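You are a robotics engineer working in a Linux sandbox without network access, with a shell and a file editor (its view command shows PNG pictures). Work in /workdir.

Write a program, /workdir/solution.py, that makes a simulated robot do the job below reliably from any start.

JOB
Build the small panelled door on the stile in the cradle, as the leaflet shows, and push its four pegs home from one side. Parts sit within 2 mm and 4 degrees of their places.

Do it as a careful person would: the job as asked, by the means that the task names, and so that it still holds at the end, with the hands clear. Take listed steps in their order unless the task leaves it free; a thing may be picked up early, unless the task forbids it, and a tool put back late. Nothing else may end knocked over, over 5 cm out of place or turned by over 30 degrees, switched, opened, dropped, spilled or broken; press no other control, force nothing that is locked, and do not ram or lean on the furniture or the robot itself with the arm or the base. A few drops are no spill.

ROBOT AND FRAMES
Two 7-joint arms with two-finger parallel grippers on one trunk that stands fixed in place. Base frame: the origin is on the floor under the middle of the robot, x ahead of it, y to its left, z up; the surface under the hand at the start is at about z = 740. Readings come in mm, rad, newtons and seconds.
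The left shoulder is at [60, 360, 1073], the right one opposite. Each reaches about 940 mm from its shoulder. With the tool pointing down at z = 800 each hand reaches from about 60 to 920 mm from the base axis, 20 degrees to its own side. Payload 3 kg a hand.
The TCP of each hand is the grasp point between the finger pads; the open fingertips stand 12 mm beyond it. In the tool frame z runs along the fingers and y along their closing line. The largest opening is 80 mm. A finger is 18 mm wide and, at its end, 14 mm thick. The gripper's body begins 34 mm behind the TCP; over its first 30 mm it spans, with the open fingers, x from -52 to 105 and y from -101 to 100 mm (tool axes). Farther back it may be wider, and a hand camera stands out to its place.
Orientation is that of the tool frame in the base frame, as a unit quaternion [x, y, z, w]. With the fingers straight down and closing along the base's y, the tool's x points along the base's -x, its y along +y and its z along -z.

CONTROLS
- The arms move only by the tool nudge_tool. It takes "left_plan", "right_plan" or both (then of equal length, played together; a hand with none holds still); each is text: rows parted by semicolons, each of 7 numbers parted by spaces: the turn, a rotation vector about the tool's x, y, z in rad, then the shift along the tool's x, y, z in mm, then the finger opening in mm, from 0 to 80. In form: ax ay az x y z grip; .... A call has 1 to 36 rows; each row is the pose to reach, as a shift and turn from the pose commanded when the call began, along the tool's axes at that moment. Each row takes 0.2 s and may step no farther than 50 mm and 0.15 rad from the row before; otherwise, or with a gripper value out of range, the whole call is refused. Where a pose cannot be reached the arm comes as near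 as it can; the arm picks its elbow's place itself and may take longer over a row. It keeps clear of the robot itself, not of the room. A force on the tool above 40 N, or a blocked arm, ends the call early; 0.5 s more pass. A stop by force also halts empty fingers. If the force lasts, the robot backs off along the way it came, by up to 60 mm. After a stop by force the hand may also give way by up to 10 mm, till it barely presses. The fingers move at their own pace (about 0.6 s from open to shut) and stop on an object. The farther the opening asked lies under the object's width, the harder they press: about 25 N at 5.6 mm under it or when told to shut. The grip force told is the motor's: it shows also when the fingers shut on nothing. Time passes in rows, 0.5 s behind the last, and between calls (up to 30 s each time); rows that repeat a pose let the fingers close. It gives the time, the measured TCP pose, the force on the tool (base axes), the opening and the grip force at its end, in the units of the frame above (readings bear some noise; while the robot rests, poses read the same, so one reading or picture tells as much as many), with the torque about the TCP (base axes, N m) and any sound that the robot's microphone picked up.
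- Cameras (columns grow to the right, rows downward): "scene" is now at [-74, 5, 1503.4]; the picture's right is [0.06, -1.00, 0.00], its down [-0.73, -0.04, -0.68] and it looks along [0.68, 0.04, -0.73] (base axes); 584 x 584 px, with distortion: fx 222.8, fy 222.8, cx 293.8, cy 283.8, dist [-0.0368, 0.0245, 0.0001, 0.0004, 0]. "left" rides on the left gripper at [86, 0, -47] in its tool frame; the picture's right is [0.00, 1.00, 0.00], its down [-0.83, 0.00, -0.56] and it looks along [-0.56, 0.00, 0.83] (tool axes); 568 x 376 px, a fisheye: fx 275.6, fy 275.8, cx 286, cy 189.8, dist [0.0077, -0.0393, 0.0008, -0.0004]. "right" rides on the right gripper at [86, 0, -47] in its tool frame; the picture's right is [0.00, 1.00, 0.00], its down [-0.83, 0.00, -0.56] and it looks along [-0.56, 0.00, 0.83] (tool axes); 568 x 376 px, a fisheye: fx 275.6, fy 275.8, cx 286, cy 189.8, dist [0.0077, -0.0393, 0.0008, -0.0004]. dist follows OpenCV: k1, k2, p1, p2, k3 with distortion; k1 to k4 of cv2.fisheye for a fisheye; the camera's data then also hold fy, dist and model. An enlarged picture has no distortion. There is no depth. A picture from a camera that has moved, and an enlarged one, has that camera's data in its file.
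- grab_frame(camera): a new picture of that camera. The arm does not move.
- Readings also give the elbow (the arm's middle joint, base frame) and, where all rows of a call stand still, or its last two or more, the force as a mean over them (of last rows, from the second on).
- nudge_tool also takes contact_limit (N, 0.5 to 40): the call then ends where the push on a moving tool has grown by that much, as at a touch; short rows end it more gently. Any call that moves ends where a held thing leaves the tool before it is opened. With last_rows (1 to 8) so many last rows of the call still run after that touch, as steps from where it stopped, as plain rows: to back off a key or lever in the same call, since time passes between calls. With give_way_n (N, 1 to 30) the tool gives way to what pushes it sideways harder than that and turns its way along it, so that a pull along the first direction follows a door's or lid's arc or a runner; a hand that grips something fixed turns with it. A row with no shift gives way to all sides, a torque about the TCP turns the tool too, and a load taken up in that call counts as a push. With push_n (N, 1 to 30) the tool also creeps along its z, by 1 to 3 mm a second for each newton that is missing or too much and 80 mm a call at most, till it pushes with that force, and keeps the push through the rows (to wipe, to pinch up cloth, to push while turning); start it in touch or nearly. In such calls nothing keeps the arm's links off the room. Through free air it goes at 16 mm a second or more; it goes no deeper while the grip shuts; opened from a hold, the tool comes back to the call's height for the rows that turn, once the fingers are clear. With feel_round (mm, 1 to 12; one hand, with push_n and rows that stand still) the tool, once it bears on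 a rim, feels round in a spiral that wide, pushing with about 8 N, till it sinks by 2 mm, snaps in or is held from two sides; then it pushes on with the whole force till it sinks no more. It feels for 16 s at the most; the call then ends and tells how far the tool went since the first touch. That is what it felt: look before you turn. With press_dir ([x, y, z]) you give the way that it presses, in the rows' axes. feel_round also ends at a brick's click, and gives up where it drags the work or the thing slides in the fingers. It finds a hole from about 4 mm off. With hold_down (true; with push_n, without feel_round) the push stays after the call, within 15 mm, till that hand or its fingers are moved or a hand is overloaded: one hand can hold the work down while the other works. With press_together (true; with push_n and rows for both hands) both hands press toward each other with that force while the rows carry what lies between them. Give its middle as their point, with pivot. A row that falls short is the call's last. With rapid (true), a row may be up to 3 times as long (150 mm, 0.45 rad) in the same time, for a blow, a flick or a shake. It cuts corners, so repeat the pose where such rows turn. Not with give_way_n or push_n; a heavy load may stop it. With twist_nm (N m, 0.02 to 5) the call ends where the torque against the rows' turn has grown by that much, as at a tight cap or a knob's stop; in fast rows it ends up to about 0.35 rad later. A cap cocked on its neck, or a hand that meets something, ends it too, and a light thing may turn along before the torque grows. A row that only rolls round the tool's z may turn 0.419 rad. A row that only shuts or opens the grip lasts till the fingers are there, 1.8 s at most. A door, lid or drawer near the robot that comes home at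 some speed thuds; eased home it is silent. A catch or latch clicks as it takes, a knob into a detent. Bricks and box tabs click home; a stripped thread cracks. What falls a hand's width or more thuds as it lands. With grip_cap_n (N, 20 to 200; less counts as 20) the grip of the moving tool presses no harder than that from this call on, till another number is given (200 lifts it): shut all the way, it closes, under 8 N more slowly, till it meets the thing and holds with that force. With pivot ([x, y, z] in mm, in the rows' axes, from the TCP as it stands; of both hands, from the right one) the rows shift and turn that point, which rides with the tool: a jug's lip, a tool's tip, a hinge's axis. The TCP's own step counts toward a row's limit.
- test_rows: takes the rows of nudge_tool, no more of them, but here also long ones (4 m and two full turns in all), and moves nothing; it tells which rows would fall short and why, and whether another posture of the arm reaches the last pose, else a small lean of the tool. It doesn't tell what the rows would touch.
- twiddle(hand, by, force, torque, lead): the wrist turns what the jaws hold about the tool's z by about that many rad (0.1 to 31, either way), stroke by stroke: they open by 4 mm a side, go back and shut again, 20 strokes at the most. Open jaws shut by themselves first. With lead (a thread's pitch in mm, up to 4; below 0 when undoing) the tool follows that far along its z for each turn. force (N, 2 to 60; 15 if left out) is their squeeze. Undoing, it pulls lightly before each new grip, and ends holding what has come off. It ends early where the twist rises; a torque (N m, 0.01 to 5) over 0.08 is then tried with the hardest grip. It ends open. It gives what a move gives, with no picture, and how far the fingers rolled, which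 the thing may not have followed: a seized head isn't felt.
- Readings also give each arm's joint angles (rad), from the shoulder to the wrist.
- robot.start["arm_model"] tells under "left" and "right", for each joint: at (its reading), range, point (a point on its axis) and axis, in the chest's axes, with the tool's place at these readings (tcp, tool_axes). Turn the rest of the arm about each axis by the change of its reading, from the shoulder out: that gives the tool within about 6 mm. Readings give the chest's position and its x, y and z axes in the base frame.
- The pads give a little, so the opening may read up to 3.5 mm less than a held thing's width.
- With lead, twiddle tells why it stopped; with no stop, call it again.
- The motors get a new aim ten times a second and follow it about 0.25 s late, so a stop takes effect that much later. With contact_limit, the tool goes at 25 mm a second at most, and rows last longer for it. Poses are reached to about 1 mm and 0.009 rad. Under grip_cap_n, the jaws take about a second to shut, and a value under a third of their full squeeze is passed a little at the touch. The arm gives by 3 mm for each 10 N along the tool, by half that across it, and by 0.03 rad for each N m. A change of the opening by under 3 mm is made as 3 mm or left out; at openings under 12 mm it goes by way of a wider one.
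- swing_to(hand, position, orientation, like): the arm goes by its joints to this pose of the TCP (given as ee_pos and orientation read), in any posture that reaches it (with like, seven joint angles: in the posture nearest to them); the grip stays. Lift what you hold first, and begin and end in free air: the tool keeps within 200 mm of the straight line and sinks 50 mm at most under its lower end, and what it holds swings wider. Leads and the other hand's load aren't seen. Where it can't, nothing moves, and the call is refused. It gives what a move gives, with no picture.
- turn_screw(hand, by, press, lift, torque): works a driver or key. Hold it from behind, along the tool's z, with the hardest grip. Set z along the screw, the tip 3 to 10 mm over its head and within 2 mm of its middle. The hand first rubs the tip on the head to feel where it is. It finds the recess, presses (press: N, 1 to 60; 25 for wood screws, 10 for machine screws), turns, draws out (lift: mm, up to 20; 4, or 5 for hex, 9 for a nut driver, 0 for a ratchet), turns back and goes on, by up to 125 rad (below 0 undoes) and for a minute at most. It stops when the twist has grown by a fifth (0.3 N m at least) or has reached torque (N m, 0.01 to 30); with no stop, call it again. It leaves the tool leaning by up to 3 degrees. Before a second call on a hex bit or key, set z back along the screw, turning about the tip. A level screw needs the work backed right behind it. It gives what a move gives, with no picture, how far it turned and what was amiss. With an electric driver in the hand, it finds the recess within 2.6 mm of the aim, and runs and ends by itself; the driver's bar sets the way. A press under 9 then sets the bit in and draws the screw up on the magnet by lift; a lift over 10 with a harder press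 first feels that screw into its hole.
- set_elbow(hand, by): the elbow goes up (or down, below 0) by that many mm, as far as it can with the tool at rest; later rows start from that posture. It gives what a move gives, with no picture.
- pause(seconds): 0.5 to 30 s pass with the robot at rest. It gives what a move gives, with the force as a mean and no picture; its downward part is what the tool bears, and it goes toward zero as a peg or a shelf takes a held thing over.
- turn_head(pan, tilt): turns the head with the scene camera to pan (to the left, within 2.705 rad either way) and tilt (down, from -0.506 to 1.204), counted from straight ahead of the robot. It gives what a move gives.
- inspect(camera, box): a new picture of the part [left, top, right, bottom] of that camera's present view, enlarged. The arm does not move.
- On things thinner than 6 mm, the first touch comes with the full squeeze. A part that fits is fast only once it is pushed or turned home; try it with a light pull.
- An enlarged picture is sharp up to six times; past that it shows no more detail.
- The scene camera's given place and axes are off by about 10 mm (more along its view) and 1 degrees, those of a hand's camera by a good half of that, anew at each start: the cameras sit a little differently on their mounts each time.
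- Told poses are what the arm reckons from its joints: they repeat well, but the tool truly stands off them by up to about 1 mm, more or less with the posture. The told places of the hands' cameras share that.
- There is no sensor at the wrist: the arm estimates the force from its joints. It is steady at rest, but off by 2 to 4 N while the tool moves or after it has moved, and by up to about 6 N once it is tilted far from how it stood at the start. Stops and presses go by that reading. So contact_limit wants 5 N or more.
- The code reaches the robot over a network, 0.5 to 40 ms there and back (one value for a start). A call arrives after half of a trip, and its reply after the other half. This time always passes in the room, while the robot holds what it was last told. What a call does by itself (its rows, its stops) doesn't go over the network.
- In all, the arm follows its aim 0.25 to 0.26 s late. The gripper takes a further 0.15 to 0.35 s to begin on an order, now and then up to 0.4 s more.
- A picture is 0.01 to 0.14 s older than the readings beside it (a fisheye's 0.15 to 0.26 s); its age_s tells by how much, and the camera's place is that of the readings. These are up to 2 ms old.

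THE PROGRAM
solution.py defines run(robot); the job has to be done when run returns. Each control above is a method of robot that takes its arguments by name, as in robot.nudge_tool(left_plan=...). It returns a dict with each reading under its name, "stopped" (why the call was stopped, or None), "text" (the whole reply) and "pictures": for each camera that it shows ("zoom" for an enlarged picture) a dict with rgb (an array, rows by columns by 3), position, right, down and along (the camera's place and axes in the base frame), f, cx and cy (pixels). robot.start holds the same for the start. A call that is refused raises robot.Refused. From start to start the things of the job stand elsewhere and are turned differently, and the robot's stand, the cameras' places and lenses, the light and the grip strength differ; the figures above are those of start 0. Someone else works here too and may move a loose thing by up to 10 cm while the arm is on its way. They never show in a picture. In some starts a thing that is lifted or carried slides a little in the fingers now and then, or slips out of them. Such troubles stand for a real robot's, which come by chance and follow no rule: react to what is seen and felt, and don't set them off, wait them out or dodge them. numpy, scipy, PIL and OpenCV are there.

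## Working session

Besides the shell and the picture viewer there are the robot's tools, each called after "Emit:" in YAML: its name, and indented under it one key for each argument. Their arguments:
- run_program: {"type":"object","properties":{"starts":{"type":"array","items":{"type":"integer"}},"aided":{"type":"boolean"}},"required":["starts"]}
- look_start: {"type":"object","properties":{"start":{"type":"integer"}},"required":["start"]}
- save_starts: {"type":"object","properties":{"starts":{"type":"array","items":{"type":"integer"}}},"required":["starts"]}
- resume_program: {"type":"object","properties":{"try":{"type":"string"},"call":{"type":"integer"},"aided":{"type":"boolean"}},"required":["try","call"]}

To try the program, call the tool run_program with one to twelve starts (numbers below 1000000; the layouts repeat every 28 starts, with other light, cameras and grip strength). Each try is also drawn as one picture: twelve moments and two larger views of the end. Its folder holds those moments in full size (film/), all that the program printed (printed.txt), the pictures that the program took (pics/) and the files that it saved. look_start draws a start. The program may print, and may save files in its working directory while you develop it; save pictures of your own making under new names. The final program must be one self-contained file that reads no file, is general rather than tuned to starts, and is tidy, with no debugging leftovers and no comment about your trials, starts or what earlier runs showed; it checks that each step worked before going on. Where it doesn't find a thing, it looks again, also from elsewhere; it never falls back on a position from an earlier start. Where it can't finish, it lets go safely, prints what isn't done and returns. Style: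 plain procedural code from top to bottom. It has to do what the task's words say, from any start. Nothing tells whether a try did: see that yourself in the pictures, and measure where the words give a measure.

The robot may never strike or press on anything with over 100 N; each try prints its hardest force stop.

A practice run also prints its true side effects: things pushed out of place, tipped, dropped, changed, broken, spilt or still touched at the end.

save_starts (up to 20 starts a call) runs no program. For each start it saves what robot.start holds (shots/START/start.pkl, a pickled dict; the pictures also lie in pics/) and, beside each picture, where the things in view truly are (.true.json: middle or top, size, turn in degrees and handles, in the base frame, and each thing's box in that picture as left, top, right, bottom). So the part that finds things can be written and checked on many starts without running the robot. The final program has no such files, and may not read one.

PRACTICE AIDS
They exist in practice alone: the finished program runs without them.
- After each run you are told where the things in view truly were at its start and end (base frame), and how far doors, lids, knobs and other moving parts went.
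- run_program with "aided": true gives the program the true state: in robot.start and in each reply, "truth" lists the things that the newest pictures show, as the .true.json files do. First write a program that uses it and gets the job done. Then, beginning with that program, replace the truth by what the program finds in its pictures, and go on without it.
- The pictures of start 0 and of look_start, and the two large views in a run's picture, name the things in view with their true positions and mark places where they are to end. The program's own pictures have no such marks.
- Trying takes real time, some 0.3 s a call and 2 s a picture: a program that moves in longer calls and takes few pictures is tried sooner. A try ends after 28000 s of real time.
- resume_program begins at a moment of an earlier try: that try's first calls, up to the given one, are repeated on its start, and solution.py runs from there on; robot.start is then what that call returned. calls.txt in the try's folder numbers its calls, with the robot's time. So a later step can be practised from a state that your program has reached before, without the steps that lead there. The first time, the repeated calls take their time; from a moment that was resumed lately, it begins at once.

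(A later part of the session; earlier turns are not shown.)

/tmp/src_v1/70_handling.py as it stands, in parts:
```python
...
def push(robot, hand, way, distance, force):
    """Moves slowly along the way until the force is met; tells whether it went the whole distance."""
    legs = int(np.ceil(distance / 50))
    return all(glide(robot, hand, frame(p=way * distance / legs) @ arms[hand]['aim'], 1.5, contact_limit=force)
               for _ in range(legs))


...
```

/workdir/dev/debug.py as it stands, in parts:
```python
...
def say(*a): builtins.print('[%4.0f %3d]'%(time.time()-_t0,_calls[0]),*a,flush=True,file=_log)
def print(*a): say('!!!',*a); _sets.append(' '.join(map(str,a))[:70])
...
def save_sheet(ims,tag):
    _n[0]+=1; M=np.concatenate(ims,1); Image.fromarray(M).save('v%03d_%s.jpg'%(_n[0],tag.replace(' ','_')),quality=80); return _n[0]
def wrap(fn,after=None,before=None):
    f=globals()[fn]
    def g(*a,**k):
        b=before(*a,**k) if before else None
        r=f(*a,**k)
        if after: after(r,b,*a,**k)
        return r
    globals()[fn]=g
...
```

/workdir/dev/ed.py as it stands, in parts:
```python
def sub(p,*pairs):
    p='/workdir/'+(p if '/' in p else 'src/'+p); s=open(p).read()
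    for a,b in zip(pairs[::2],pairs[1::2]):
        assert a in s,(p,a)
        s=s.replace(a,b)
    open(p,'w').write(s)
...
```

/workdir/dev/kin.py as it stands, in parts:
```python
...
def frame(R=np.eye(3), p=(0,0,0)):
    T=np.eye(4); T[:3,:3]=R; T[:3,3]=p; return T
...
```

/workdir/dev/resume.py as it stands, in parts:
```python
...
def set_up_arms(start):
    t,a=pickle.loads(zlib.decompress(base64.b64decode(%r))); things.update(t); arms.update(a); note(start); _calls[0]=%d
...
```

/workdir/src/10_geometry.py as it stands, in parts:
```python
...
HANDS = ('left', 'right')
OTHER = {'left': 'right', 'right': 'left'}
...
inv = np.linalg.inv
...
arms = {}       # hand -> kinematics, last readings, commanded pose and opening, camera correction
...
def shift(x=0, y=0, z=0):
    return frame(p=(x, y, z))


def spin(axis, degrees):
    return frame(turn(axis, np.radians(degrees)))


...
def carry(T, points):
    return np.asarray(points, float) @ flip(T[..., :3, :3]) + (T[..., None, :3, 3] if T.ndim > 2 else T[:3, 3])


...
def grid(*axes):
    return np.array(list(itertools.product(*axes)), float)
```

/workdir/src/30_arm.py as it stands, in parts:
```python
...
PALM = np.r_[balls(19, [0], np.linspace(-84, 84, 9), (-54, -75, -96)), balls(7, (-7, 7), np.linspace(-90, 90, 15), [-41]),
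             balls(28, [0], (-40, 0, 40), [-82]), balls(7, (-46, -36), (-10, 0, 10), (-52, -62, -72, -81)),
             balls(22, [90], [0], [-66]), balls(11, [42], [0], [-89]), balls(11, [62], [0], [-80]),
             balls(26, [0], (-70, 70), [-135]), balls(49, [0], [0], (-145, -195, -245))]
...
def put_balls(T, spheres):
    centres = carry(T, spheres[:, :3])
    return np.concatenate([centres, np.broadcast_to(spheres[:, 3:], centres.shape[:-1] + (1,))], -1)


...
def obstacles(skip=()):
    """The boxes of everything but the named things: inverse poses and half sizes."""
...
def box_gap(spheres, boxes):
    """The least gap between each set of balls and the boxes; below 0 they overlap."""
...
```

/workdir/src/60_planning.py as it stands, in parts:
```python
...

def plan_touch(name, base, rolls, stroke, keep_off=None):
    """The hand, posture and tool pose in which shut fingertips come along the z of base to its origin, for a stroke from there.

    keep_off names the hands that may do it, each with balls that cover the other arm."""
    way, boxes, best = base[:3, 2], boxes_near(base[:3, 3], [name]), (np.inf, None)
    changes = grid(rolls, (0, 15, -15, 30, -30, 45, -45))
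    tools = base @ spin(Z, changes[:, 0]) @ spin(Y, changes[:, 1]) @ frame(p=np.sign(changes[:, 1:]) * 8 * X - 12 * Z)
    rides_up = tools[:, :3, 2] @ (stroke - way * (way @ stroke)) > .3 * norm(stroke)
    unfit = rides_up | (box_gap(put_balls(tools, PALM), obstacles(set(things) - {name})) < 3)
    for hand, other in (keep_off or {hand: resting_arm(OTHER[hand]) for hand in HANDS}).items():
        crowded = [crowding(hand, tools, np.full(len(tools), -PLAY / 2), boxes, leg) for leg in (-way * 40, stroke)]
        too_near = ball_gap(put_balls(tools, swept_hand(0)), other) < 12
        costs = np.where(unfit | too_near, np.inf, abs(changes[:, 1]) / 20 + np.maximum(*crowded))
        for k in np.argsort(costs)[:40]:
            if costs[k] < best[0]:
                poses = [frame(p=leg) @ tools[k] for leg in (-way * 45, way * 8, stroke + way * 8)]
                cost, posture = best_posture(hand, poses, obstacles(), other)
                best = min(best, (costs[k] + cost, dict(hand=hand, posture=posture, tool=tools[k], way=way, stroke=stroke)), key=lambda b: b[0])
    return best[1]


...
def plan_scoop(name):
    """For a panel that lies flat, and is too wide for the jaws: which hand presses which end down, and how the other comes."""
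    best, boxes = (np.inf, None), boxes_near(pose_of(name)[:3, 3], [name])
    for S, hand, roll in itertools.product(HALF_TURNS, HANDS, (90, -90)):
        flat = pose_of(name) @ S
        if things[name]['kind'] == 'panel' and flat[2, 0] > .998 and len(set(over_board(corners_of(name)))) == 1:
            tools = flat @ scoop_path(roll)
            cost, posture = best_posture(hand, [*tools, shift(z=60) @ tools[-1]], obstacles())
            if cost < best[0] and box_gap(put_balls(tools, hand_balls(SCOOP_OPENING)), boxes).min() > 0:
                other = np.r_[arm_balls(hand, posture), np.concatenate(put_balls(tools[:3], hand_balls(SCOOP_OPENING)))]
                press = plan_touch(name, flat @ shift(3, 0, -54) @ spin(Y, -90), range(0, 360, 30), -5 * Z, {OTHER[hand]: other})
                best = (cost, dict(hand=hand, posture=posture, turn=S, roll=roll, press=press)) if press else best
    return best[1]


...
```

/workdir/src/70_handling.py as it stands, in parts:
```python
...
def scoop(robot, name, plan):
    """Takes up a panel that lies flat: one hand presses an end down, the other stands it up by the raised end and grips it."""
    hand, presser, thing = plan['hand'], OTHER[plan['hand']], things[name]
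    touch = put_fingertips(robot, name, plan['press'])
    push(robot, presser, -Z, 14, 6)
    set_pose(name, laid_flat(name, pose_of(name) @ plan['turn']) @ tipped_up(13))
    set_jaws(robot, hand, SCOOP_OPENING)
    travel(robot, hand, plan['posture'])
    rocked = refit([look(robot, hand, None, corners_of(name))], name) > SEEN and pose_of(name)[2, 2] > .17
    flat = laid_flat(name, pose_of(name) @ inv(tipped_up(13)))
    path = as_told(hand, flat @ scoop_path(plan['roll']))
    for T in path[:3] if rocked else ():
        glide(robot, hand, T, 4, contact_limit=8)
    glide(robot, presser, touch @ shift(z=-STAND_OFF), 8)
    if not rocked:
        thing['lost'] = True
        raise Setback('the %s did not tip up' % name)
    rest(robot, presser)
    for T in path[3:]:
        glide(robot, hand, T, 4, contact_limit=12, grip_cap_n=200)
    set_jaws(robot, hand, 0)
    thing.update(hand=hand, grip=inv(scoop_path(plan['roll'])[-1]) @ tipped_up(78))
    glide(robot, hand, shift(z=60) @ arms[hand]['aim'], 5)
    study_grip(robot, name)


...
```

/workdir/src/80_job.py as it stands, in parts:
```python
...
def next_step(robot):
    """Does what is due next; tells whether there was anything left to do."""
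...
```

```bash
cd /workdir && cat src/75_*.py src/80_*.py; cat runs/059_start71/log.txt | tail -30
```

```text
# ---------------------------------------------------------------- making the joints

def post_watcher(robot, name, goal):
    """Takes the free hand to where its camera sees the joint from another side; returns the hands that see it."""
    hand, kind = things[name]['hand'], things[name]['kind']
    poses = [frame(p=-goal['way'] * (goal['depth'] + 5) * k) @ goal['pose'] for k in (1, .5, 0)]
    tools = [T @ inv(things[name]['grip']) for T in poses]
    points = carry(poses[0], grid((4, 12, 20), (-3, 3), (-3, 3))) if kind == 'peg' else carry(poses[1], shape_of(name)['skin'][::4])
    azimuth = {'panel': 20, 'stile': 20, 'peg': 70}.get(kind, 55) * SIDE[hand]
    closing = tools[0][:3, 1] if kind == 'peg' else None     # a peg's tilt between the pads shows only along this line
    for distance in (270, 340, 420):
        posture = viewpoint(OTHER[hand], points, azimuth, 28, distance, tools + [tools[-1] @ shift(z=-45)], closing)
        if posture is not None:
            set_jaws(robot, OTHER[hand], 80)
            travel(robot, OTHER[hand], posture)
            return hand, OTHER[hand]
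    return hand,


def look_at_joint(robot, name, way, eyes):
    """Views of a part, with close ones of the end that goes in."""
    part = corners_of(name)
    end = part[part @ way > (part @ way).max() - 8]
    spots = [end.mean(0) + grid(*[(-30, 30)] * 3)]
    if things[name]['kind'] == 'stile':
        spots = [spots[0] + pose_of(name)[:3, 1] * y for y in (-120, 120)]
    return [look(robot, hand, None, part, *spots) for hand in eyes]


def line_up(robot, name, goal, eyes):
    """Brings the part to just before its joint, by sight."""
    hand = things[name]['hand']
    for attempt in range(6):
        views = look_at_joint(robot, name, goal['way'], eyes)
        check_hold(name)
        if refit(views, name, slides(name)) < SEEN:
            raise Setback('the %s is not seen in the hand' % name)
        target = goal_for(goal['joint'], goal['short'] + goal['depth'] + 5)['pose']
        if 'rail' in name and not attempt:
            weigh_rails(views, [name])
            if things[name]['kind'] != JOINTS[goal['joint']][0] or apart(pose_of(name), target)[1] > 90:
                raise Setback('the grooves of the %s do not suit this joint' % name)
        if things[name]['kind'] == 'peg':
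            set_pose(name, pose_of(name) @ spin(X, -np.degrees(untwist(inv(target) @ pose_of(name))[3])))
        if np.isinf(held_costs(name, [goal_for(goal['joint'], goal['short'])], -1)[0]):
            raise Setback('the %s has slid in the jaws' % name)
        error = largest_gap(name, pose_of(name), target)
        if glide(robot, hand, target @ inv(pose_of(name)) @ arms[hand]['aim'], 6, contact_limit=15) and error < 1.2 + .2 * attempt:
            return
    raise Setback('the %s would not line up' % name)


def measure_joint(robot, name, joint, eyes, missing):
    """Looks whether a part that was let go stands in the joint, and how far it stands proud."""
    thing, way, depth = things[name], way_into(joint), JOINTS[joint][4]
    thing.update(joint=joint, lost=False, inspected=thing['kind'] == 'panel', proud=max(0, missing))
    thing['pose'] = frame(p=-way * thing['proud']) @ seat_of(joint)
    inward = way @ thing['pose'][:3, :3]
    changes = frame(p=inward * (thing['proud'] - np.arange(0, depth, .7))[:, None])
    views = look_at_joint(robot, name, way, eyes)
    if refit(views, name, changes, .4 + abs(inward), 2 if thing['kind'] == 'peg' else .5) < SEEN:
        thing.update(joint=None, lost=True)
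        raise Setback('the %s does not stand in its joint' % name)
    proud, aside, degrees = misfit(name, joint)
    thing.update(proud=max(0, proud), seated=max(proud, aside) < 2 and degrees < (6 if thing['kind'] == 'peg' else 4))


def insert(robot, name, goal):
    """Pushes the held part into its joint and lets go."""
    hand, joint, way = things[name]['hand'], goal['joint'], goal['way']
    eyes, level = post_watcher(robot, name, goal), things[name]['kind'] == 'peg'
    for aside in (0, 1.2, -1.2):
        line_up(robot, name, goal, eyes)
        if aside:
            glide(robot, hand, frame(p=aside * unit(np.cross(way, arms[hand]['aim'][:3, 1]))) @ arms[hand]['aim'])
        for force in (8, 22):
            missing = misfit(name, joint)[0] - goal['short']
            if force == 8 or (missing > 1 and entered(goal, missing)):
                push(robot, hand, way, missing + (1.5 if level else force / 2.5) * (not goal['short']), force)
                check_hold(name)
            if arms[hand]['hindered']:
                rest(robot, OTHER[hand])
                eyes = [hand]
        missing = misfit(name, joint)[0] - goal['short']
        if entered(goal, missing) and (missing < 4 or missing < goal['depth'] / 2 < 20):
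            release(robot, hand)
            return measure_joint(robot, name, joint, eyes, missing + goal['short'] * level)
        glide(robot, hand, frame(p=-way * (goal['depth'] + 8 - missing)) @ arms[hand]['aim'], 3)
    raise Setback('the %s would not go in' % name)


def press_home(robot, name):
    """Presses with shut fingertips on a part that stands proud of its seat."""
    joint, kind = things[name]['joint'], things[name]['kind']
    way, missing, T = way_into(joint), things[name]['proud'], pose_of(name)
    spot = T[:3, 3] + way * ((corners_of(name) - T[:3, 3]) @ way).min()
    if kind == 'stile':
        spot += T[:3, 1] * np.clip(-8000 * T[:3, 1] @ way, -100, 100)
    side = unit(np.cross(way, (.3, .9, .1)))
    plan = plan_touch(name, frame(np.c_[np.cross(side, way), side, way], spot), range(0, 360, 15), way * missing)
    if not plan:
        raise Setback('the %s cannot be pressed home' % name)
    hand, touch = plan['hand'], put_fingertips(robot, name, plan)
    push(robot, hand, way, missing + (9 if kind == 'peg' else 22), 28)
    glide(robot, hand, frame(p=-way * 45) @ touch, 8)
    measure_joint(robot, name, joint, [hand], 0)


def face_door(robot, hand, points):
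    """Takes a hand to where its camera sees these points of the door from the front and from its own side."""
    rest(robot, OTHER[hand])
    for distance in (230, 300, 380):
        posture = viewpoint(hand, points, -50 * SIDE[hand], 22, distance)
        if posture is not None:
            set_jaws(robot, hand, 80)
            return travel(robot, hand, posture)
    raise Setback('the %s hand has no view of the door' % hand)


def inspect_door(robot):
    """Measures the frame and the pegs once more, each from its own side. A closed frame holds the panels in place."""
    for hand in HANDS:
        joints = [joint for joint in fitted() if OTHER[hand] not in joint and not things[fitted()[joint]].get('inspected')]
        if joints:
            face_door(robot, hand, np.array([seat_of(joint)[:3, 3] for joint in joints]))
        for joint in joints:
            name = fitted()[joint]
            measure_joint(robot, name, joint, [hand], things[name]['proud'])
            things[name]['inspected'] = True


# ---------------------------------------------------------------- the job

RAILS = {'rail %d' % k: 'rail' for k in (1, 2, 3)}
PROUD = {'panel': 2, 'stile': 1.1, 'peg': 1.1}      # a part that stands farther out of its seat is pressed home
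EARLY = ('right end rail', 'lower left peg', 'lower right peg')     # these leave more room for the rest
SHORT = {'panel': (0, 8, 16, 24), 'peg': (0, 3, 6, 10)}     # how early the jaws may let go where they have no room


def lying_on(name):
    """The loose parts that are in the way of lifting this one."""
    group = wedge_of(name) or [name]
    return [other for other in loose() if other not in group
            and any(reaches_into(low, other, range(8, 60, 8)) > 0 and pose_of(other)[2, 3] > pose_of(low)[2, 3] for low in group)]


def clear_way(robot, kind, goals):
    """Where no part of this kind can be gripped: puts aside what lies on one or hems it in, scoops it up or pushes it into the open."""
    for name in loose(kind):
        for other in lying_on(name):
            return put_aside(robot, (lying_on(other) or [other])[0])
        plan = plan_scoop(name)
        if plan:
            return scoop(robot, name, plan)
        others = [other for other in loose() if other != name and things[other]['kind'] not in ('panel', 'peg')]
        for other in others:
            if plan_pick(name, ways_in(name, goals), [other])[1]:
                return put_aside(robot, other)
        aside = resting_places(name) if kind == 'peg' else []
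        if aside and plan_pick(name, ways_in(name, aside))[1]:
            put_aside(robot, name)
            raise Setback('the %s had to be laid down for a new grip' % name)
        plan = plan_shove(name, goals + aside[:12])
        if plan:
            return shove(robot, name, plan)
        for other in others:
            if reaches_into(name, other) > -50 and plan_pick(other, ways_in(other, resting_places(other)))[1]:
                put_aside(robot, other)
                raise Setback('the %s had to make room' % other)
    things[loose(kind)[0]]['lost'] = not in_block(loose(kind)[0])
    raise Setback('there is no grip on the %s' % kind)


def fit_next(robot, kind):
    """Fits one loose part of this kind, or first clears the way for it."""
    goals = [goal_for(joint, short) for joint in JOINTS for short in SHORT.get(kind, [0])
             if JOINTS[joint][0] == kind and joint not in fitted() and entered(goal_for(joint, short), 2)]
    due = [goal for goal in goals if goal['joint'] in EARLY] or goals
    later = [dict(goal, cost=goal['cost'] + 3) for goal in goals if 'upper' in goal['joint'] and due is not goals]
    free = [part for name in loose(kind) if not lying_on(name) for part in wedge_of(name) or [name]]
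    if carried() and carried() not in loose(kind):
        put_aside(robot, carried())
    elif carried() or pick_up(robot, free, due) or (later and pick_up(robot, free, later)):
        insert(robot, carried(), bring(robot, carried(), due + later))
    else:
        clear_way(robot, kind, due)


def find_lost(robot, name):
    """Looks for a part in the joint at which it was last known, then round that place."""
    last = pose_of(name)
    for joint in JOINTS:
        if JOINTS[joint][0] == things[name]['kind'] and joint not in fitted():
            missing, aside, _ = misfit(name, joint)
            if aside < 6 and missing < JOINTS[joint][4] + 15:
                hand = 'right' if 'right' in joint else 'left'
                face_door(robot, hand, carry(seat_of(joint), shape_of(name)['corners']))
                try:
                    return measure_joint(robot, name, joint, [hand], min(missing, JOINTS[joint][4] / 3))
                except Setback:
                    set_pose(name, last)
    thing = things.pop(name)
    try:
        find_parts(robot, {name: RAILS.get(name, thing['kind'])}, last[:3, 3] * [1, 1, 0] + (BENCH + 30) * Z)
    finally:
        things.setdefault(name, thing)


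def next_step(robot):
    """Does what is due next; tells whether there was anything left to do."""
    busy = [hand for hand in HANDS if held_by(hand)]
    for hand in busy:
        set_jaws(robot, hand, 0)
        check_hold(held_by(hand)[0])
    riders = [name for name in things if things[name].get('rides')]
    lost = [name for name in things if things[name].get('lost')]
    proud = [name for name in fitted().values()
             if things[name]['proud'] > PROUD.get(things[name]['kind'], 1.5) and things[name].get('pressed', 0) < 3]
    kinds = [kind for kind, *_ in JOINTS.values() if loose(kind)]
    if not set(RAILS) <= set(things):
        things.clear()
        views = find_jig(robot)
        find_parts(robot, RAILS, carry(pose_of('jig'), (-10, 330, 20)), views)
    elif busy and (things[carried()].pop('awkward', False) or len(busy) > 1):
        set_down(robot, things[carried()]['hand'])
    elif riders:
        put_aside(robot, riders[0])
    elif lost and not busy:
        find_lost(robot, lost[0])
    elif proud and not busy:
        things[proud[0]]['pressed'] = things[proud[0]].get('pressed', 0) + 1
        press_home(robot, proud[0])
    elif kinds:
        fit_next(robot, kinds[0])
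    elif not all(things[name]['inspected'] for name in fitted().values()):
        inspect_door(robot)
    else:
        return False
    return True


def leave(robot):
    """Sets down what is still held and takes both hands clear."""
    for hand in HANDS * 3:
        try:
            if held_by(hand):
                set_down(robot, hand)
            rest(robot, hand)
        except Setback as setback:
            print(setback)


def run(robot):
    set_up_arms(robot.start)
    setbacks = []
    for _ in range(100):
        try:
            if not next_step(robot):
                break
        except Setback as setback:
            print(setback)
            setbacks.append(str(setback))
            if setbacks.count(setbacks[-1]) > 3:
                break
            if carried() and setbacks[-2:] == [str(setback)] * 2:
                things[carried()]['awkward'] = True
    leave(robot)
    undone = [joint for joint in JOINTS if joint not in fitted() or not things[fitted()[joint]]['seated']]
    print('not in place: ' + ', '.join(undone) if undone else 'the door is built and pegged')
[ 193 481] --- step
[ 202 481] shove near panel right False [-176.7   -10.27    0.  ] [   0.5     0.03   -0.87  716.54 -323.97  771.31]
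[ 206 482]  gap right 0.0
[ 211 488]  refit v1 near panel score 0.64 n [122] moved [-0.5  0.1  0.1 -0.1  0.6  0.1] at [ 638.8 -328.6  759.2] views [0.51] [0.4]
[ 241 494]  push right asked 177.0 went 176.9 limit 8 True F [ 0.4 -2.7  2. ]
[ 245 498]  refit v2 near panel score 0.49 n [396] moved [-10.3   2.  -78.4  -0.8   0.5  -0.1] at [ 560.8 -335.   748.3] views [0.42] [1.2]
[ 245 498] shove near panel right True [ 0. 60.  0.] [   0.      0.     -1.    560.78 -334.97  767.35]
[ 246 499]  gap right 0.0
[ 251 506]  refit v3 near panel score 0.61 n [523] moved [-0.5 -0.1 -0.1  0.1 -0.9  0.1] at [ 560.7 -334.9  747.8] views [0.59] [1.]
[ 262 509]   glide True [ 561.2 -274.6  766.3] [-2.1 -4.5  6.7]
[ 266 513]  refit v4 near panel score 0.59 n [523] moved [ -0.5 -56.9   1.8  -2.3  -0.   -0.1] at [ 559.9 -278.   747.6] views [0.61] [1.]
[ 266 513] shove near panel right True [ 0. 60.  0.] [   0.      0.     -1.    559.87 -277.99  766.56]
[ 267 514]  gap right 0.0
[ 271 518]  refit v5 near panel score 0.56 n [538] moved [-0.4 -0.2 -0.2 -0.1  0.1  0.4] at [ 559.7 -277.8  747.1] views [0.55] [1.]
[ 278 521]   glide True [ 559.7 -217.9  766.3] [-3.6 -0.7  4.6]
[ 282 525]  refit v6 near panel score 0.52 n [512] moved [  0.2 -50.9   2.5   0.1   0.1  -0.8] at [ 562.  -226.9  747.8] views [0.56] [1.2]
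[ 282 525] --- step
[ 291 525] shove near panel right True [-65.    -0.39  -0.  ] [   0.      0.     -1.    561.94 -226.84  766.78]
[ 297 526]  gap right 0.0
[ 300 530]  refit v7 near panel score 0.58 n [437] moved [-0.7 -0.1 -0.1 -0.2  0.4  0.8] at [ 561.9 -226.8  747.1] views [0.44] [2.]
[ 310 533]   glide True [ 496.7 -226.   766.3] [1.8 1.  6.3]
[ 314 537]  refit v8 near panel score 0.58 n [477] moved [  0.3   0.1 -65.2   0.1  -0.   -0.2] at [ 496.7 -227.1  746.8] views [0.48] [1.4]
[ 314 537] --- step
[ 315 537] scoop near panel left 90 [ 496.69 -227.11  746.84] [-1. -0.] [-0.24  0.44 -0.87]
[ 316 538]  gap right 0.0
[ 321 543]  refit v9 near panel score 0.69 n [530] moved [-0.1 -0.  -0.1  0.1 -0.1 -0.2] at [ 496.6 -227.1  746.7] views [0.59] [1.5]
[ 323 545]  push right asked 14.0 went 3.8 limit 6 False F [-2.4  1.4  3.4]
[ 329 551]  refit v10 near panel score 0.38 n [519] moved [-3.5  2.  -1.6 -2.7 -5.   1.1] at [ 499.9 -225.1  751.6] views [0.44] [1.5]
[ 331 552] !!! the near panel did not tip up
[ 331 552] end; robot time 109
```

View /workdir/runs/059_start71/v010_near_panel.jpg

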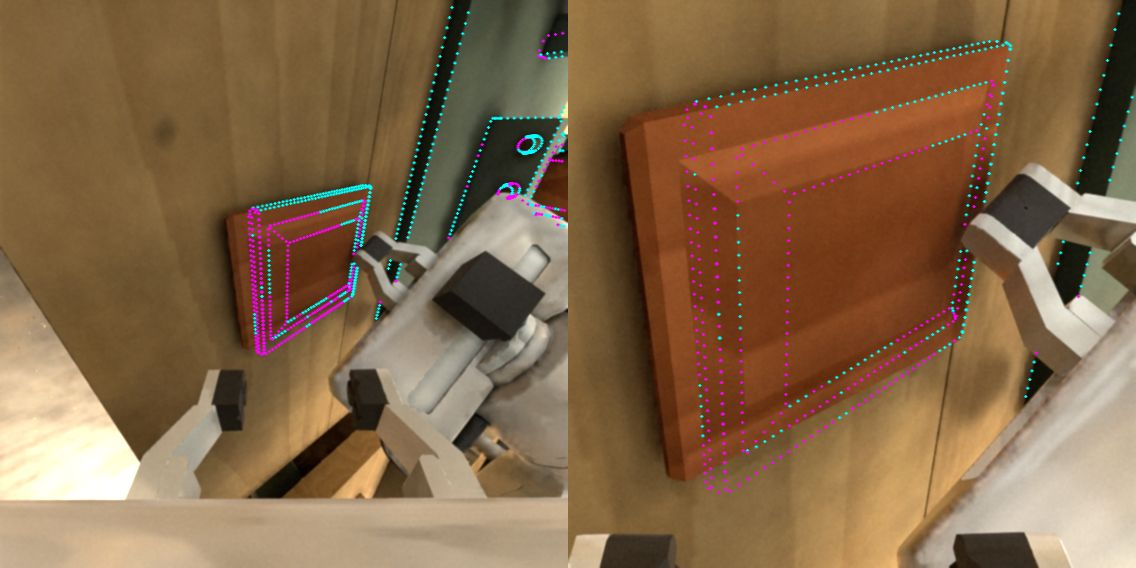

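```bash
cd /workdir && cat dev/x_flat.py dev/x_drop.py dev/debug.py dev/resume.py build.sh; tail -22 runs/059_start71/calls.txt | cut -c1-250
```

```text
def _run(robot):
    set_up_arms(robot.start); n='near panel'
    next_step(robot)
    for way,roll in ((Y,0),(Y,90)):
        T=pose_of(n); plan=plan_touch(n,frame(np.c_[np.cross(Z, way), way, -Z], T[:3,3]+7*Z),(roll,roll+180),way*60)
        try: shove(robot,n,dict(plan,on_top=True))
        except Setback as e: print(e)
    for _ in range(2):
        try: next_step(robot)
        except Setback as e: print(e)
        if carried(): break
_lo=loose
def loose(kind=None): return [n for n in _lo(kind) if n!='far panel']
wrap('glide',lambda r,b,robot,hand,T,*a,**k: ('push_n' in k or k.get('contact_limit') in (8,12) and a[0]==4) and say('  glide',r,arms[hand]['pose'][:3,3],arms[hand]['force']))
_dd=np.random.default_rng(int(time.time()*1000)%100000)
_dropped=set(); _P={'panel':.3,'stile':.2,'peg':.1,'end rail':.05,'middle rail':.05}
_sw=swing
def swing(robot,hand,q,*a):
    _sw(robot,hand,q,*a)
    n=carried()
    if n and things[n]['hand']==hand and n not in _dropped and pose_of(n)[0,3]<730 and _dd.random()<_P[things[n]['kind']]:
        _dropped.add(n); say('DROP',n,pose_of(n)[:3,3].round())
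        set_jaws(robot,hand,70); robot.pause(seconds=1); set_jaws(robot,hand,0)
        raise Setback('DROP '+n)


import time, os, pickle, traceback, copy, builtins
from PIL import Image
np.set_printoptions(precision=2,suppress=True,linewidth=170)
_t0=time.time(); _n=[0]; _calls=[0]; _rt=[0]; _shots=[0]; _log=open('log.txt','w'); _sets=[]; _refits=[]
def say(*a): builtins.print('[%4.0f %3d]'%(time.time()-_t0,_calls[0]),*a,flush=True,file=_log)
def print(*a): say('!!!',*a); _sets.append(' '.join(map(str,a))[:70])
def pv(T): return untwist(T)*[1,1,1,57.3,57.3,57.3]
def save_sheet(ims,tag):
    _n[0]+=1; M=np.concatenate(ims,1); Image.fromarray(M).save('v%03d_%s.jpg'%(_n[0],tag.replace(' ','_')),quality=80); return _n[0]
def wrap(fn,after=None,before=None):
    f=globals()[fn]
    def g(*a,**k):
        b=before(*a,**k) if before else None
        r=f(*a,**k)
        if after: after(r,b,*a,**k)
        return r
    globals()[fn]=g
def _mv(r,b,hand,shots): r['shots']=list(range(_shots[0]-len(shots),_shots[0]))
wrap('make_view',_mv)
def bare(views): return [{k:copy.deepcopy(x) for k,x in v.items() if k!='pictures'} for v in views]
def _pre(views,name,changes=None,*a):
    _refits.append(dict(things=copy.deepcopy(things),arms=copy.deepcopy(arms),views=bare(views),name=name,changes=None if changes is None else len(changes),args=a))
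    return pose_of(name)
def _refit(r,b,views,name,*a,**k):
    n=save_sheet([overlay(v,i) for v in views for i in range(min(2,len(v['pictures'])))],name)
    say(' refit v%d'%n,name,'score %.2f'%r,'n',[len(support([v],name)) for v in views],'moved',np.round(pv(inv(b)@pose_of(name)),1),'at',np.round(pose_of(name)[:3,3],1),
        'views',np.array([view_suits(v) for v in views]),np.round([norm(v['slack'][:3]) for v in views],1),*(['gap',arms[things[name]['hand']]['gap']] if things[name].get('hand') else []))
wrap('refit',_refit,_pre)
_finds=[]
def _pf(views,shape,centre,radius): _finds.append(dict(things=copy.deepcopy(things),arms=copy.deepcopy(arms),views=bare(views),centre=centre,kind=[k for k in SHAPES if SHAPES[k] is shape][0]))
wrap('guess_poses',None,_pf)
wrap('close_in',None,lambda robot,name,plan: say('take',name,things[name]['kind'],plan['hand'],'w',plan['width'],'skew',plan['skew'],'tcp in part',plan['tool'][:3,3],'z',(pose_of(name)@plan['tool'])[:3,2],'from',things[name].get('hand')))
wrap('set_jaws',lambda r,b,robot,hand,o: o==0 and say(' gap',hand,arms[hand]['gap']))
wrap('push',lambda r,b,robot,hand,way,d,f: say(' push',hand,'asked %.1f went %.1f'%(d,(arms[hand]['pose'][:3,3]-b)@way),'limit',f,r,'F',arms[hand]['force']),lambda robot,hand,*a: arms[hand]['pose'][:3,3])
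wrap('insert',None,lambda robot,name,goal: say('insert',name,goal.get('joint'),things[name]['hand'],'short',goal['short'],'z',arms[things[name]['hand']]['pose'][:3,2]))
wrap('set_down',None,lambda robot,name: say('set down',name))
wrap('inspect_door',None,lambda robot: say('inspect'))
wrap('put_aside',None,lambda robot,name: say('put aside',name))
wrap('weigh_rails',lambda *a: say(' votes',{n:(t['kind'][:3],np.round(t['votes']-t['votes'].max()).tolist()) for n,t in things.items() if 'rail' in n and not t.get('joint')}))
wrap('pick_out',lambda r,b,views,name,*a: say(' pick_out',name,'%.2f'%r,pose_of(name)[:3,3] if name in things else ''))
wrap('calibrate',lambda r,b,views: say('calibrated',r,pv(pose_of('jig')),[pv(arms[h]['lens']) for h in HANDS],np.array([support([v],'jig').mean() for v in views])))
wrap('measure_joint',lambda r,b,robot,name,joint,*a: say('SEATED',name,joint,np.array(misfit(name,joint)),'jig',pv(pose_of('jig'))[[0,1,2,5]]))
wrap('press_home',None,lambda robot,name: say('press',name,things[name]['proud']))
def _save(robot):
    pickle.dump((things,arms),open('state_%d.pkl'%_calls[0],'wb')); say('--- step')
wrap('next_step',None,_save)
class Spy:
    def __init__(s,r): s.r=r; s.start=r.start; s.Refused=r.Refused
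    def __getattr__(s,k):
        f=getattr(s.r,k)
        def g(**kw):
            t=time.time(); rep=f(**kw); _calls[0]+=1; _rt[0]+=time.time()-t; _shots[0]+=k=='inspect'
            for l in rep.get('text','').split('\n'):
                if any(w in l.lower() for w in ('heard','stopped','short')) and 'as was asked' not in l: say('   TEXT',k,l[:160])
            return rep
        return g
_run=run
def run(robot):
    try: _run(Spy(robot))
    except Exception: say(traceback.format_exc()); _sets.append(traceback.format_exc()[-60:])
    say('end; robot time',round(_rt[0]))
    pickle.dump(_finds,open('finds.pkl','wb')); pickle.dump(_refits,open('refits.pkl','wb'))
    builtins.print('fitted',len(fitted()),'proud',[round(float(things[n]['proud']),1) for n in fitted().values()],_sets[-6:],len(_sets))

_la=lever_apart
def lever_apart(robot,name,wedge):
    _g=globals()['glide']; fs=[]
    def g(robot_,hand,T,*a,**k):
        r=_g(robot_,hand,T,*a,**k); fs.append(round(float(norm(arms[hand]['force'])))); return r
    globals()['glide']=g
    try: _la(robot,name,wedge)
    finally: globals()['glide']=_g; say(' lever forces',fs,'gaps',[arms[h]['gap'] for h in HANDS])
wrap('shove',None,lambda robot,name,plan: say('shove',name,plan['hand'],plan['on_top'],plan['stroke'],plan['tool'][:3,2:].T.ravel()))
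def _sc(robot,name,plan):
    say('scoop',name,plan['hand'],plan['roll'],pose_of(name)[:3,3],(pose_of(name)@plan['turn'])[:2,2],plan['press']['tool'][:3,2])
wrap('scoop',None,_sc)
# usage: resume.py RUN CALL [call offset]  -> debug build with the saved state embedded
import sys,base64,subprocess,zlib
run,call=sys.argv[1],int(sys.argv[2])
b=base64.b64encode(zlib.compress(open('/workdir/runs/%s/state_%d.pkl'%(run,call),'rb').read())).decode()
open('/tmp/res.py','w').write('''
import base64,zlib
def set_up_arms(start):
    t,a=pickle.loads(zlib.decompress(base64.b64decode(%r))); things.update(t); arms.update(a); note(start); _calls[0]=%d
'''%(b,call))
subprocess.run(['/workdir/build.sh','/tmp/res.py']+sys.argv[3:])
#!/bin/bash
cd /workdir
if [ "$1" = final ]; then cat src/*.py > solution.py; else cat src/*.py dev/draw.py dev/debug.py $@ > solution.py; fi
python3 -c "import ast;ast.parse(open('solution.py').read())"
531 768.3 s nudge_tool
532 769.8 s nudge_tool
533 776.9 s nudge_tool
534 778.6 s nudge_tool
535 779.6 s pause
536 779.6 s inspect
537 779.6 s inspect
538 782.8 s nudge_tool
539 785.0 s swing_to
540 786.6 s swing_to
541 787.6 s pause
542 787.6 s inspect
543 787.6 s inspect
544 790.1 s nudge_tool
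545 791.9 s nudge_tool
546 793.4 s nudge_tool
547 795.2 s swing_to
548 797.0 s swing_to
549 798.0 s pause
550 798.0 s inspect
551 798.1 s inspect
552 801.0 s nudge_tool
```

```bash
cd /workdir && python3 - <<'E'
exec(open('/workdir/dev/ed.py').read())
sub('src/70_handling.py',"    push(robot, presser, -Z, 14, 6)\n","    push(robot, presser, -Z, 16, 11)\n")
E
cat > dev/x_sc.py <<'E'
def _run(robot):
    set_up_arms(robot.start); n='near panel'
    try: next_step(robot)
    except Setback as e: print(e)
_lo=loose
def loose(kind=None): return [n for n in _lo(kind) if n!='far panel']
def _gl(r,b,robot,hand,T,*a,**k):
    if k.get('contact_limit') in (8,12) and a[0]==4:
        say('  glide',r,arms[hand]['pose'][:3,3],arms[hand]['force'])
        save_sheet([robot.grab_frame(camera=h)['pictures'][h]['rgb'] for h in HANDS],'g')
wrap('glide',_gl)
E
cat dev/ed.py; python3 dev/resume.py 059_start71 537 dev/x_sc.py && echo ok
```

```text
def sub(p,*pairs):
    p='/workdir/'+(p if '/' in p else 'src/'+p); s=open(p).read()
    for a,b in zip(pairs[::2],pairs[1::2]):
        assert a in s,(p,a)
        s=s.replace(a,b)
    open(p,'w').write(s)
def cut(p,a,b,new):
    p='/workdir/'+(p if '/' in p else 'src/'+p); s=open(p).read(); i=s.index(a); j=s.index(b,i) if b else len(s)
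    open(p,'w').write(s[:i]+new+s[j:])
ok
```

Emit:
resume_program:
  try: "059_start71"
  call: 537

```text
start 71: the program ran to its end; ended at 802 s after 17 calls; force stops 0; side effects: none; picture: runs/060_start71/film.png
truly, at the start (base frame, mm): end rail middle [772.0, 462.0, 763.0], turned 11.0 degrees; end rail middle [858.0, 316.0, 763.0], turned -160.0 degrees; middle rail middle [764.0, 262.0, 763.0], turned -24.0 degrees; raised panel middle [820.0, -210.0, 812.0], turned -90.0 degrees; raised panel middle [895.0, -210.0, 812.0], turned -90.0 degrees; grooved stile middle [672.0, 90.0, 772.0], turned -90.0 degrees; door peg middle [723.0, -155.0, 792.0], turned -90.0 degrees; door peg middle [723.0, -195.0, 792.0], turned -90.0 degrees; door peg middle [723.0, -235.0, 792.0], turned -90.0 degrees; door peg middle [723.0, -275.0, 792.0], turned -90.0 degrees; grooved stile middle [790.0, 80.0, 796.0], turned -90.0 degrees; door jig board middle [790.0, 80.0, 772.0], turned -90.0 degrees
truly, at the end (base frame, mm): end rail middle [790.0, 206.0, 868.0], turned -90.0 degrees; end rail middle [790.0, -46.0, 868.0], turned 90.0 degrees; middle rail middle [790.0, 80.0, 868.0], turned -89.0 degrees; raised panel middle [493.0, -226.0, 747.0], turned -90.0 degrees; raised panel middle [895.0, -210.0, 812.0], turned -90.0 degrees; grooved stile middle [672.0, 90.0, 772.0], turned -90.0 degrees; door peg middle [723.0, -155.0, 792.0], turned -92.0 degrees; door peg middle [723.0, -195.0, 792.0], turned -91.0 degrees; door peg middle [723.0, -236.0, 792.0], turned -90.0 degrees; door peg middle [723.0, -275.0, 792.0], turned -90.0 degrees; grooved stile middle [790.0, 80.0, 796.0], turned -90.0 degrees; door jig board middle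 [790.0, 80.0, 772.0], turned -90.0 degrees
truly, parts that move: veneer press platen slides from 0 (shut) to 50 (open) mm: 0 at the start, 0 to 0 on the way, 0 at the end
fitted 3 proud [0.0, 0.1, 0.2] ['the near panel did not tip up'] 1
```

```bash
cd /workdir && cat runs/060_start71/log.txt; ls runs/060_start71
```

```text
[ 102 537] --- step
[ 103 537] scoop near panel left 90 [ 496.69 -227.11  746.84] [-1. -0.] [-0.24  0.44 -0.87]
[ 104 538]  gap right 0.0
[ 109 545]  refit v1 near panel score 0.71 n [530] moved [-0.   0.  -0.1  0.1 -0.1 -0.2] at [ 496.6 -227.1  746.8] views [0.6] [1.7]
[ 112 547]  push right asked 16.0 went 4.9 limit 11 False F [-1.6  2.2  4.2]
[ 119 553]  refit v2 near panel score 0.36 n [515] moved [ 0.  0.  0. -0. -0.  0.] at [ 499.2 -227.1  755.4] views [0.34] [0.6]
[ 121 554] !!! the near panel did not tip up
[ 121 554] end; robot time 16
calls.txt
film
film.png
finds.pkl
log.txt
pics
printed.txt
refits.pkl
solution.py
state_537.pkl
v001_near_panel.jpg
v002_near_panel.jpg
```

View /workdir/runs/060_start71/v002_near_panel.jpg

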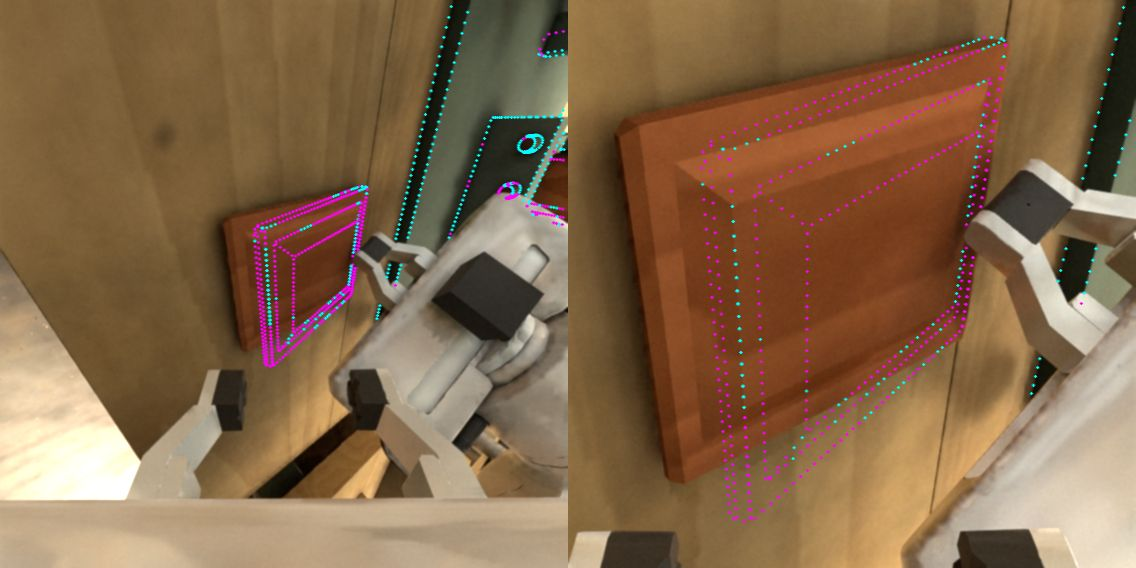

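```bash
cd /workdir && python3 - <<'E'
exec(open('/workdir/dev/ed.py').read())
sub('60_planning.py','''def plan_touch(name, base, rolls, stroke, keep_off=None):
    """The hand, posture and tool pose in which shut fingertips come along the z of base to its origin, for a stroke from there.

    keep_off names the hands that may do it, each with balls that cover the other arm."""''','''def plan_touch(name, base, rolls, stroke, keep_off=None, by_corner=False):
    """The hand, posture and tool pose in which shut fingertips come along the z of base to its origin, for a stroke from there.

    keep_off names the hands that may do it, each with balls that cover the other arm.
    With by_corner, one corner of the fingertips is put there, and none of them reaches farther along the x of base."""''',
'''    unfit = rides_up | (box_gap(put_balls(tools, PALM), obstacles(set(things) - {name})) < 3)
''','''    if by_corner:
        tools = tools @ frame(p=np.where(tools[:, :3, 1] @ base[:3, 0] > 0, -13, 13)[:, None] * Y)
        rides_up = carry(inv(base) @ tools, grid((-8, 8), (-13, 13), [12]))[..., 0].max(1) > 1
    unfit = rides_up | (box_gap(put_balls(tools, PALM), obstacles(set(things) - {name})) < 3)
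''',
"flat @ shift(3, 0, -54) @ spin(Y, -90), range(0, 360, 30), -5 * Z, {OTHER[hand]: other})","flat @ shift(3, 0, -53) @ spin(Y, -90), range(0, 360, 30), -5 * Z, {OTHER[hand]: other}, True)")
E
python3 dev/resume.py 059_start71 537 dev/x_sc.py && echo ok
```

```text
ok
```

Emit:
resume_program:
  try: "059_start71"
  call: 537

```text
start 71: the program ran to its end; ended at 780 s after 0 calls; force stops 0; side effects: none; picture: runs/061_start71/film.png
truly, at the start (base frame, mm): end rail middle [772.0, 462.0, 763.0], turned 11.0 degrees; end rail middle [858.0, 316.0, 763.0], turned -160.0 degrees; middle rail middle [764.0, 262.0, 763.0], turned -24.0 degrees; raised panel middle [820.0, -210.0, 812.0], turned -90.0 degrees; raised panel middle [895.0, -210.0, 812.0], turned -90.0 degrees; grooved stile middle [672.0, 90.0, 772.0], turned -90.0 degrees; door peg middle [723.0, -155.0, 792.0], turned -90.0 degrees; door peg middle [723.0, -195.0, 792.0], turned -90.0 degrees; door peg middle [723.0, -235.0, 792.0], turned -90.0 degrees; door peg middle [723.0, -275.0, 792.0], turned -90.0 degrees; grooved stile middle [790.0, 80.0, 796.0], turned -90.0 degrees; door jig board middle [790.0, 80.0, 772.0], turned -90.0 degrees
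truly, at the end (base frame, mm): end rail middle [790.0, 206.0, 868.0], turned -90.0 degrees; end rail middle [790.0, -46.0, 868.0], turned 90.0 degrees; middle rail middle [790.0, 80.0, 868.0], turned -89.0 degrees; raised panel middle [495.0, -226.0, 747.0], turned -90.0 degrees; raised panel middle [895.0, -210.0, 812.0], turned -90.0 degrees; grooved stile middle [672.0, 90.0, 772.0], turned -90.0 degrees; door peg middle [723.0, -155.0, 792.0], turned -92.0 degrees; door peg middle [723.0, -195.0, 792.0], turned -91.0 degrees; door peg middle [723.0, -236.0, 792.0], turned -90.0 degrees; door peg middle [723.0, -275.0, 792.0], turned -90.0 degrees; grooved stile middle [790.0, 80.0, 796.0], turned -90.0 degrees; door jig board middle [790.0, 80.0, 772.0], turned -90.0 degrees
fitted 3 proud [0.0, 0.1, 0.2] ['there is no grip on the panel'] 1
```

```bash
cd /workdir && cat runs/061_start71/log.txt; ls runs/061_start71
```

```text
[   0 537] --- step
[  43 537] !!! there is no grip on the panel
[  43 537] end; robot time 0
calls.txt
film
film.png
finds.pkl
log.txt
pics
printed.txt
refits.pkl
solution.py
state_537.pkl
```

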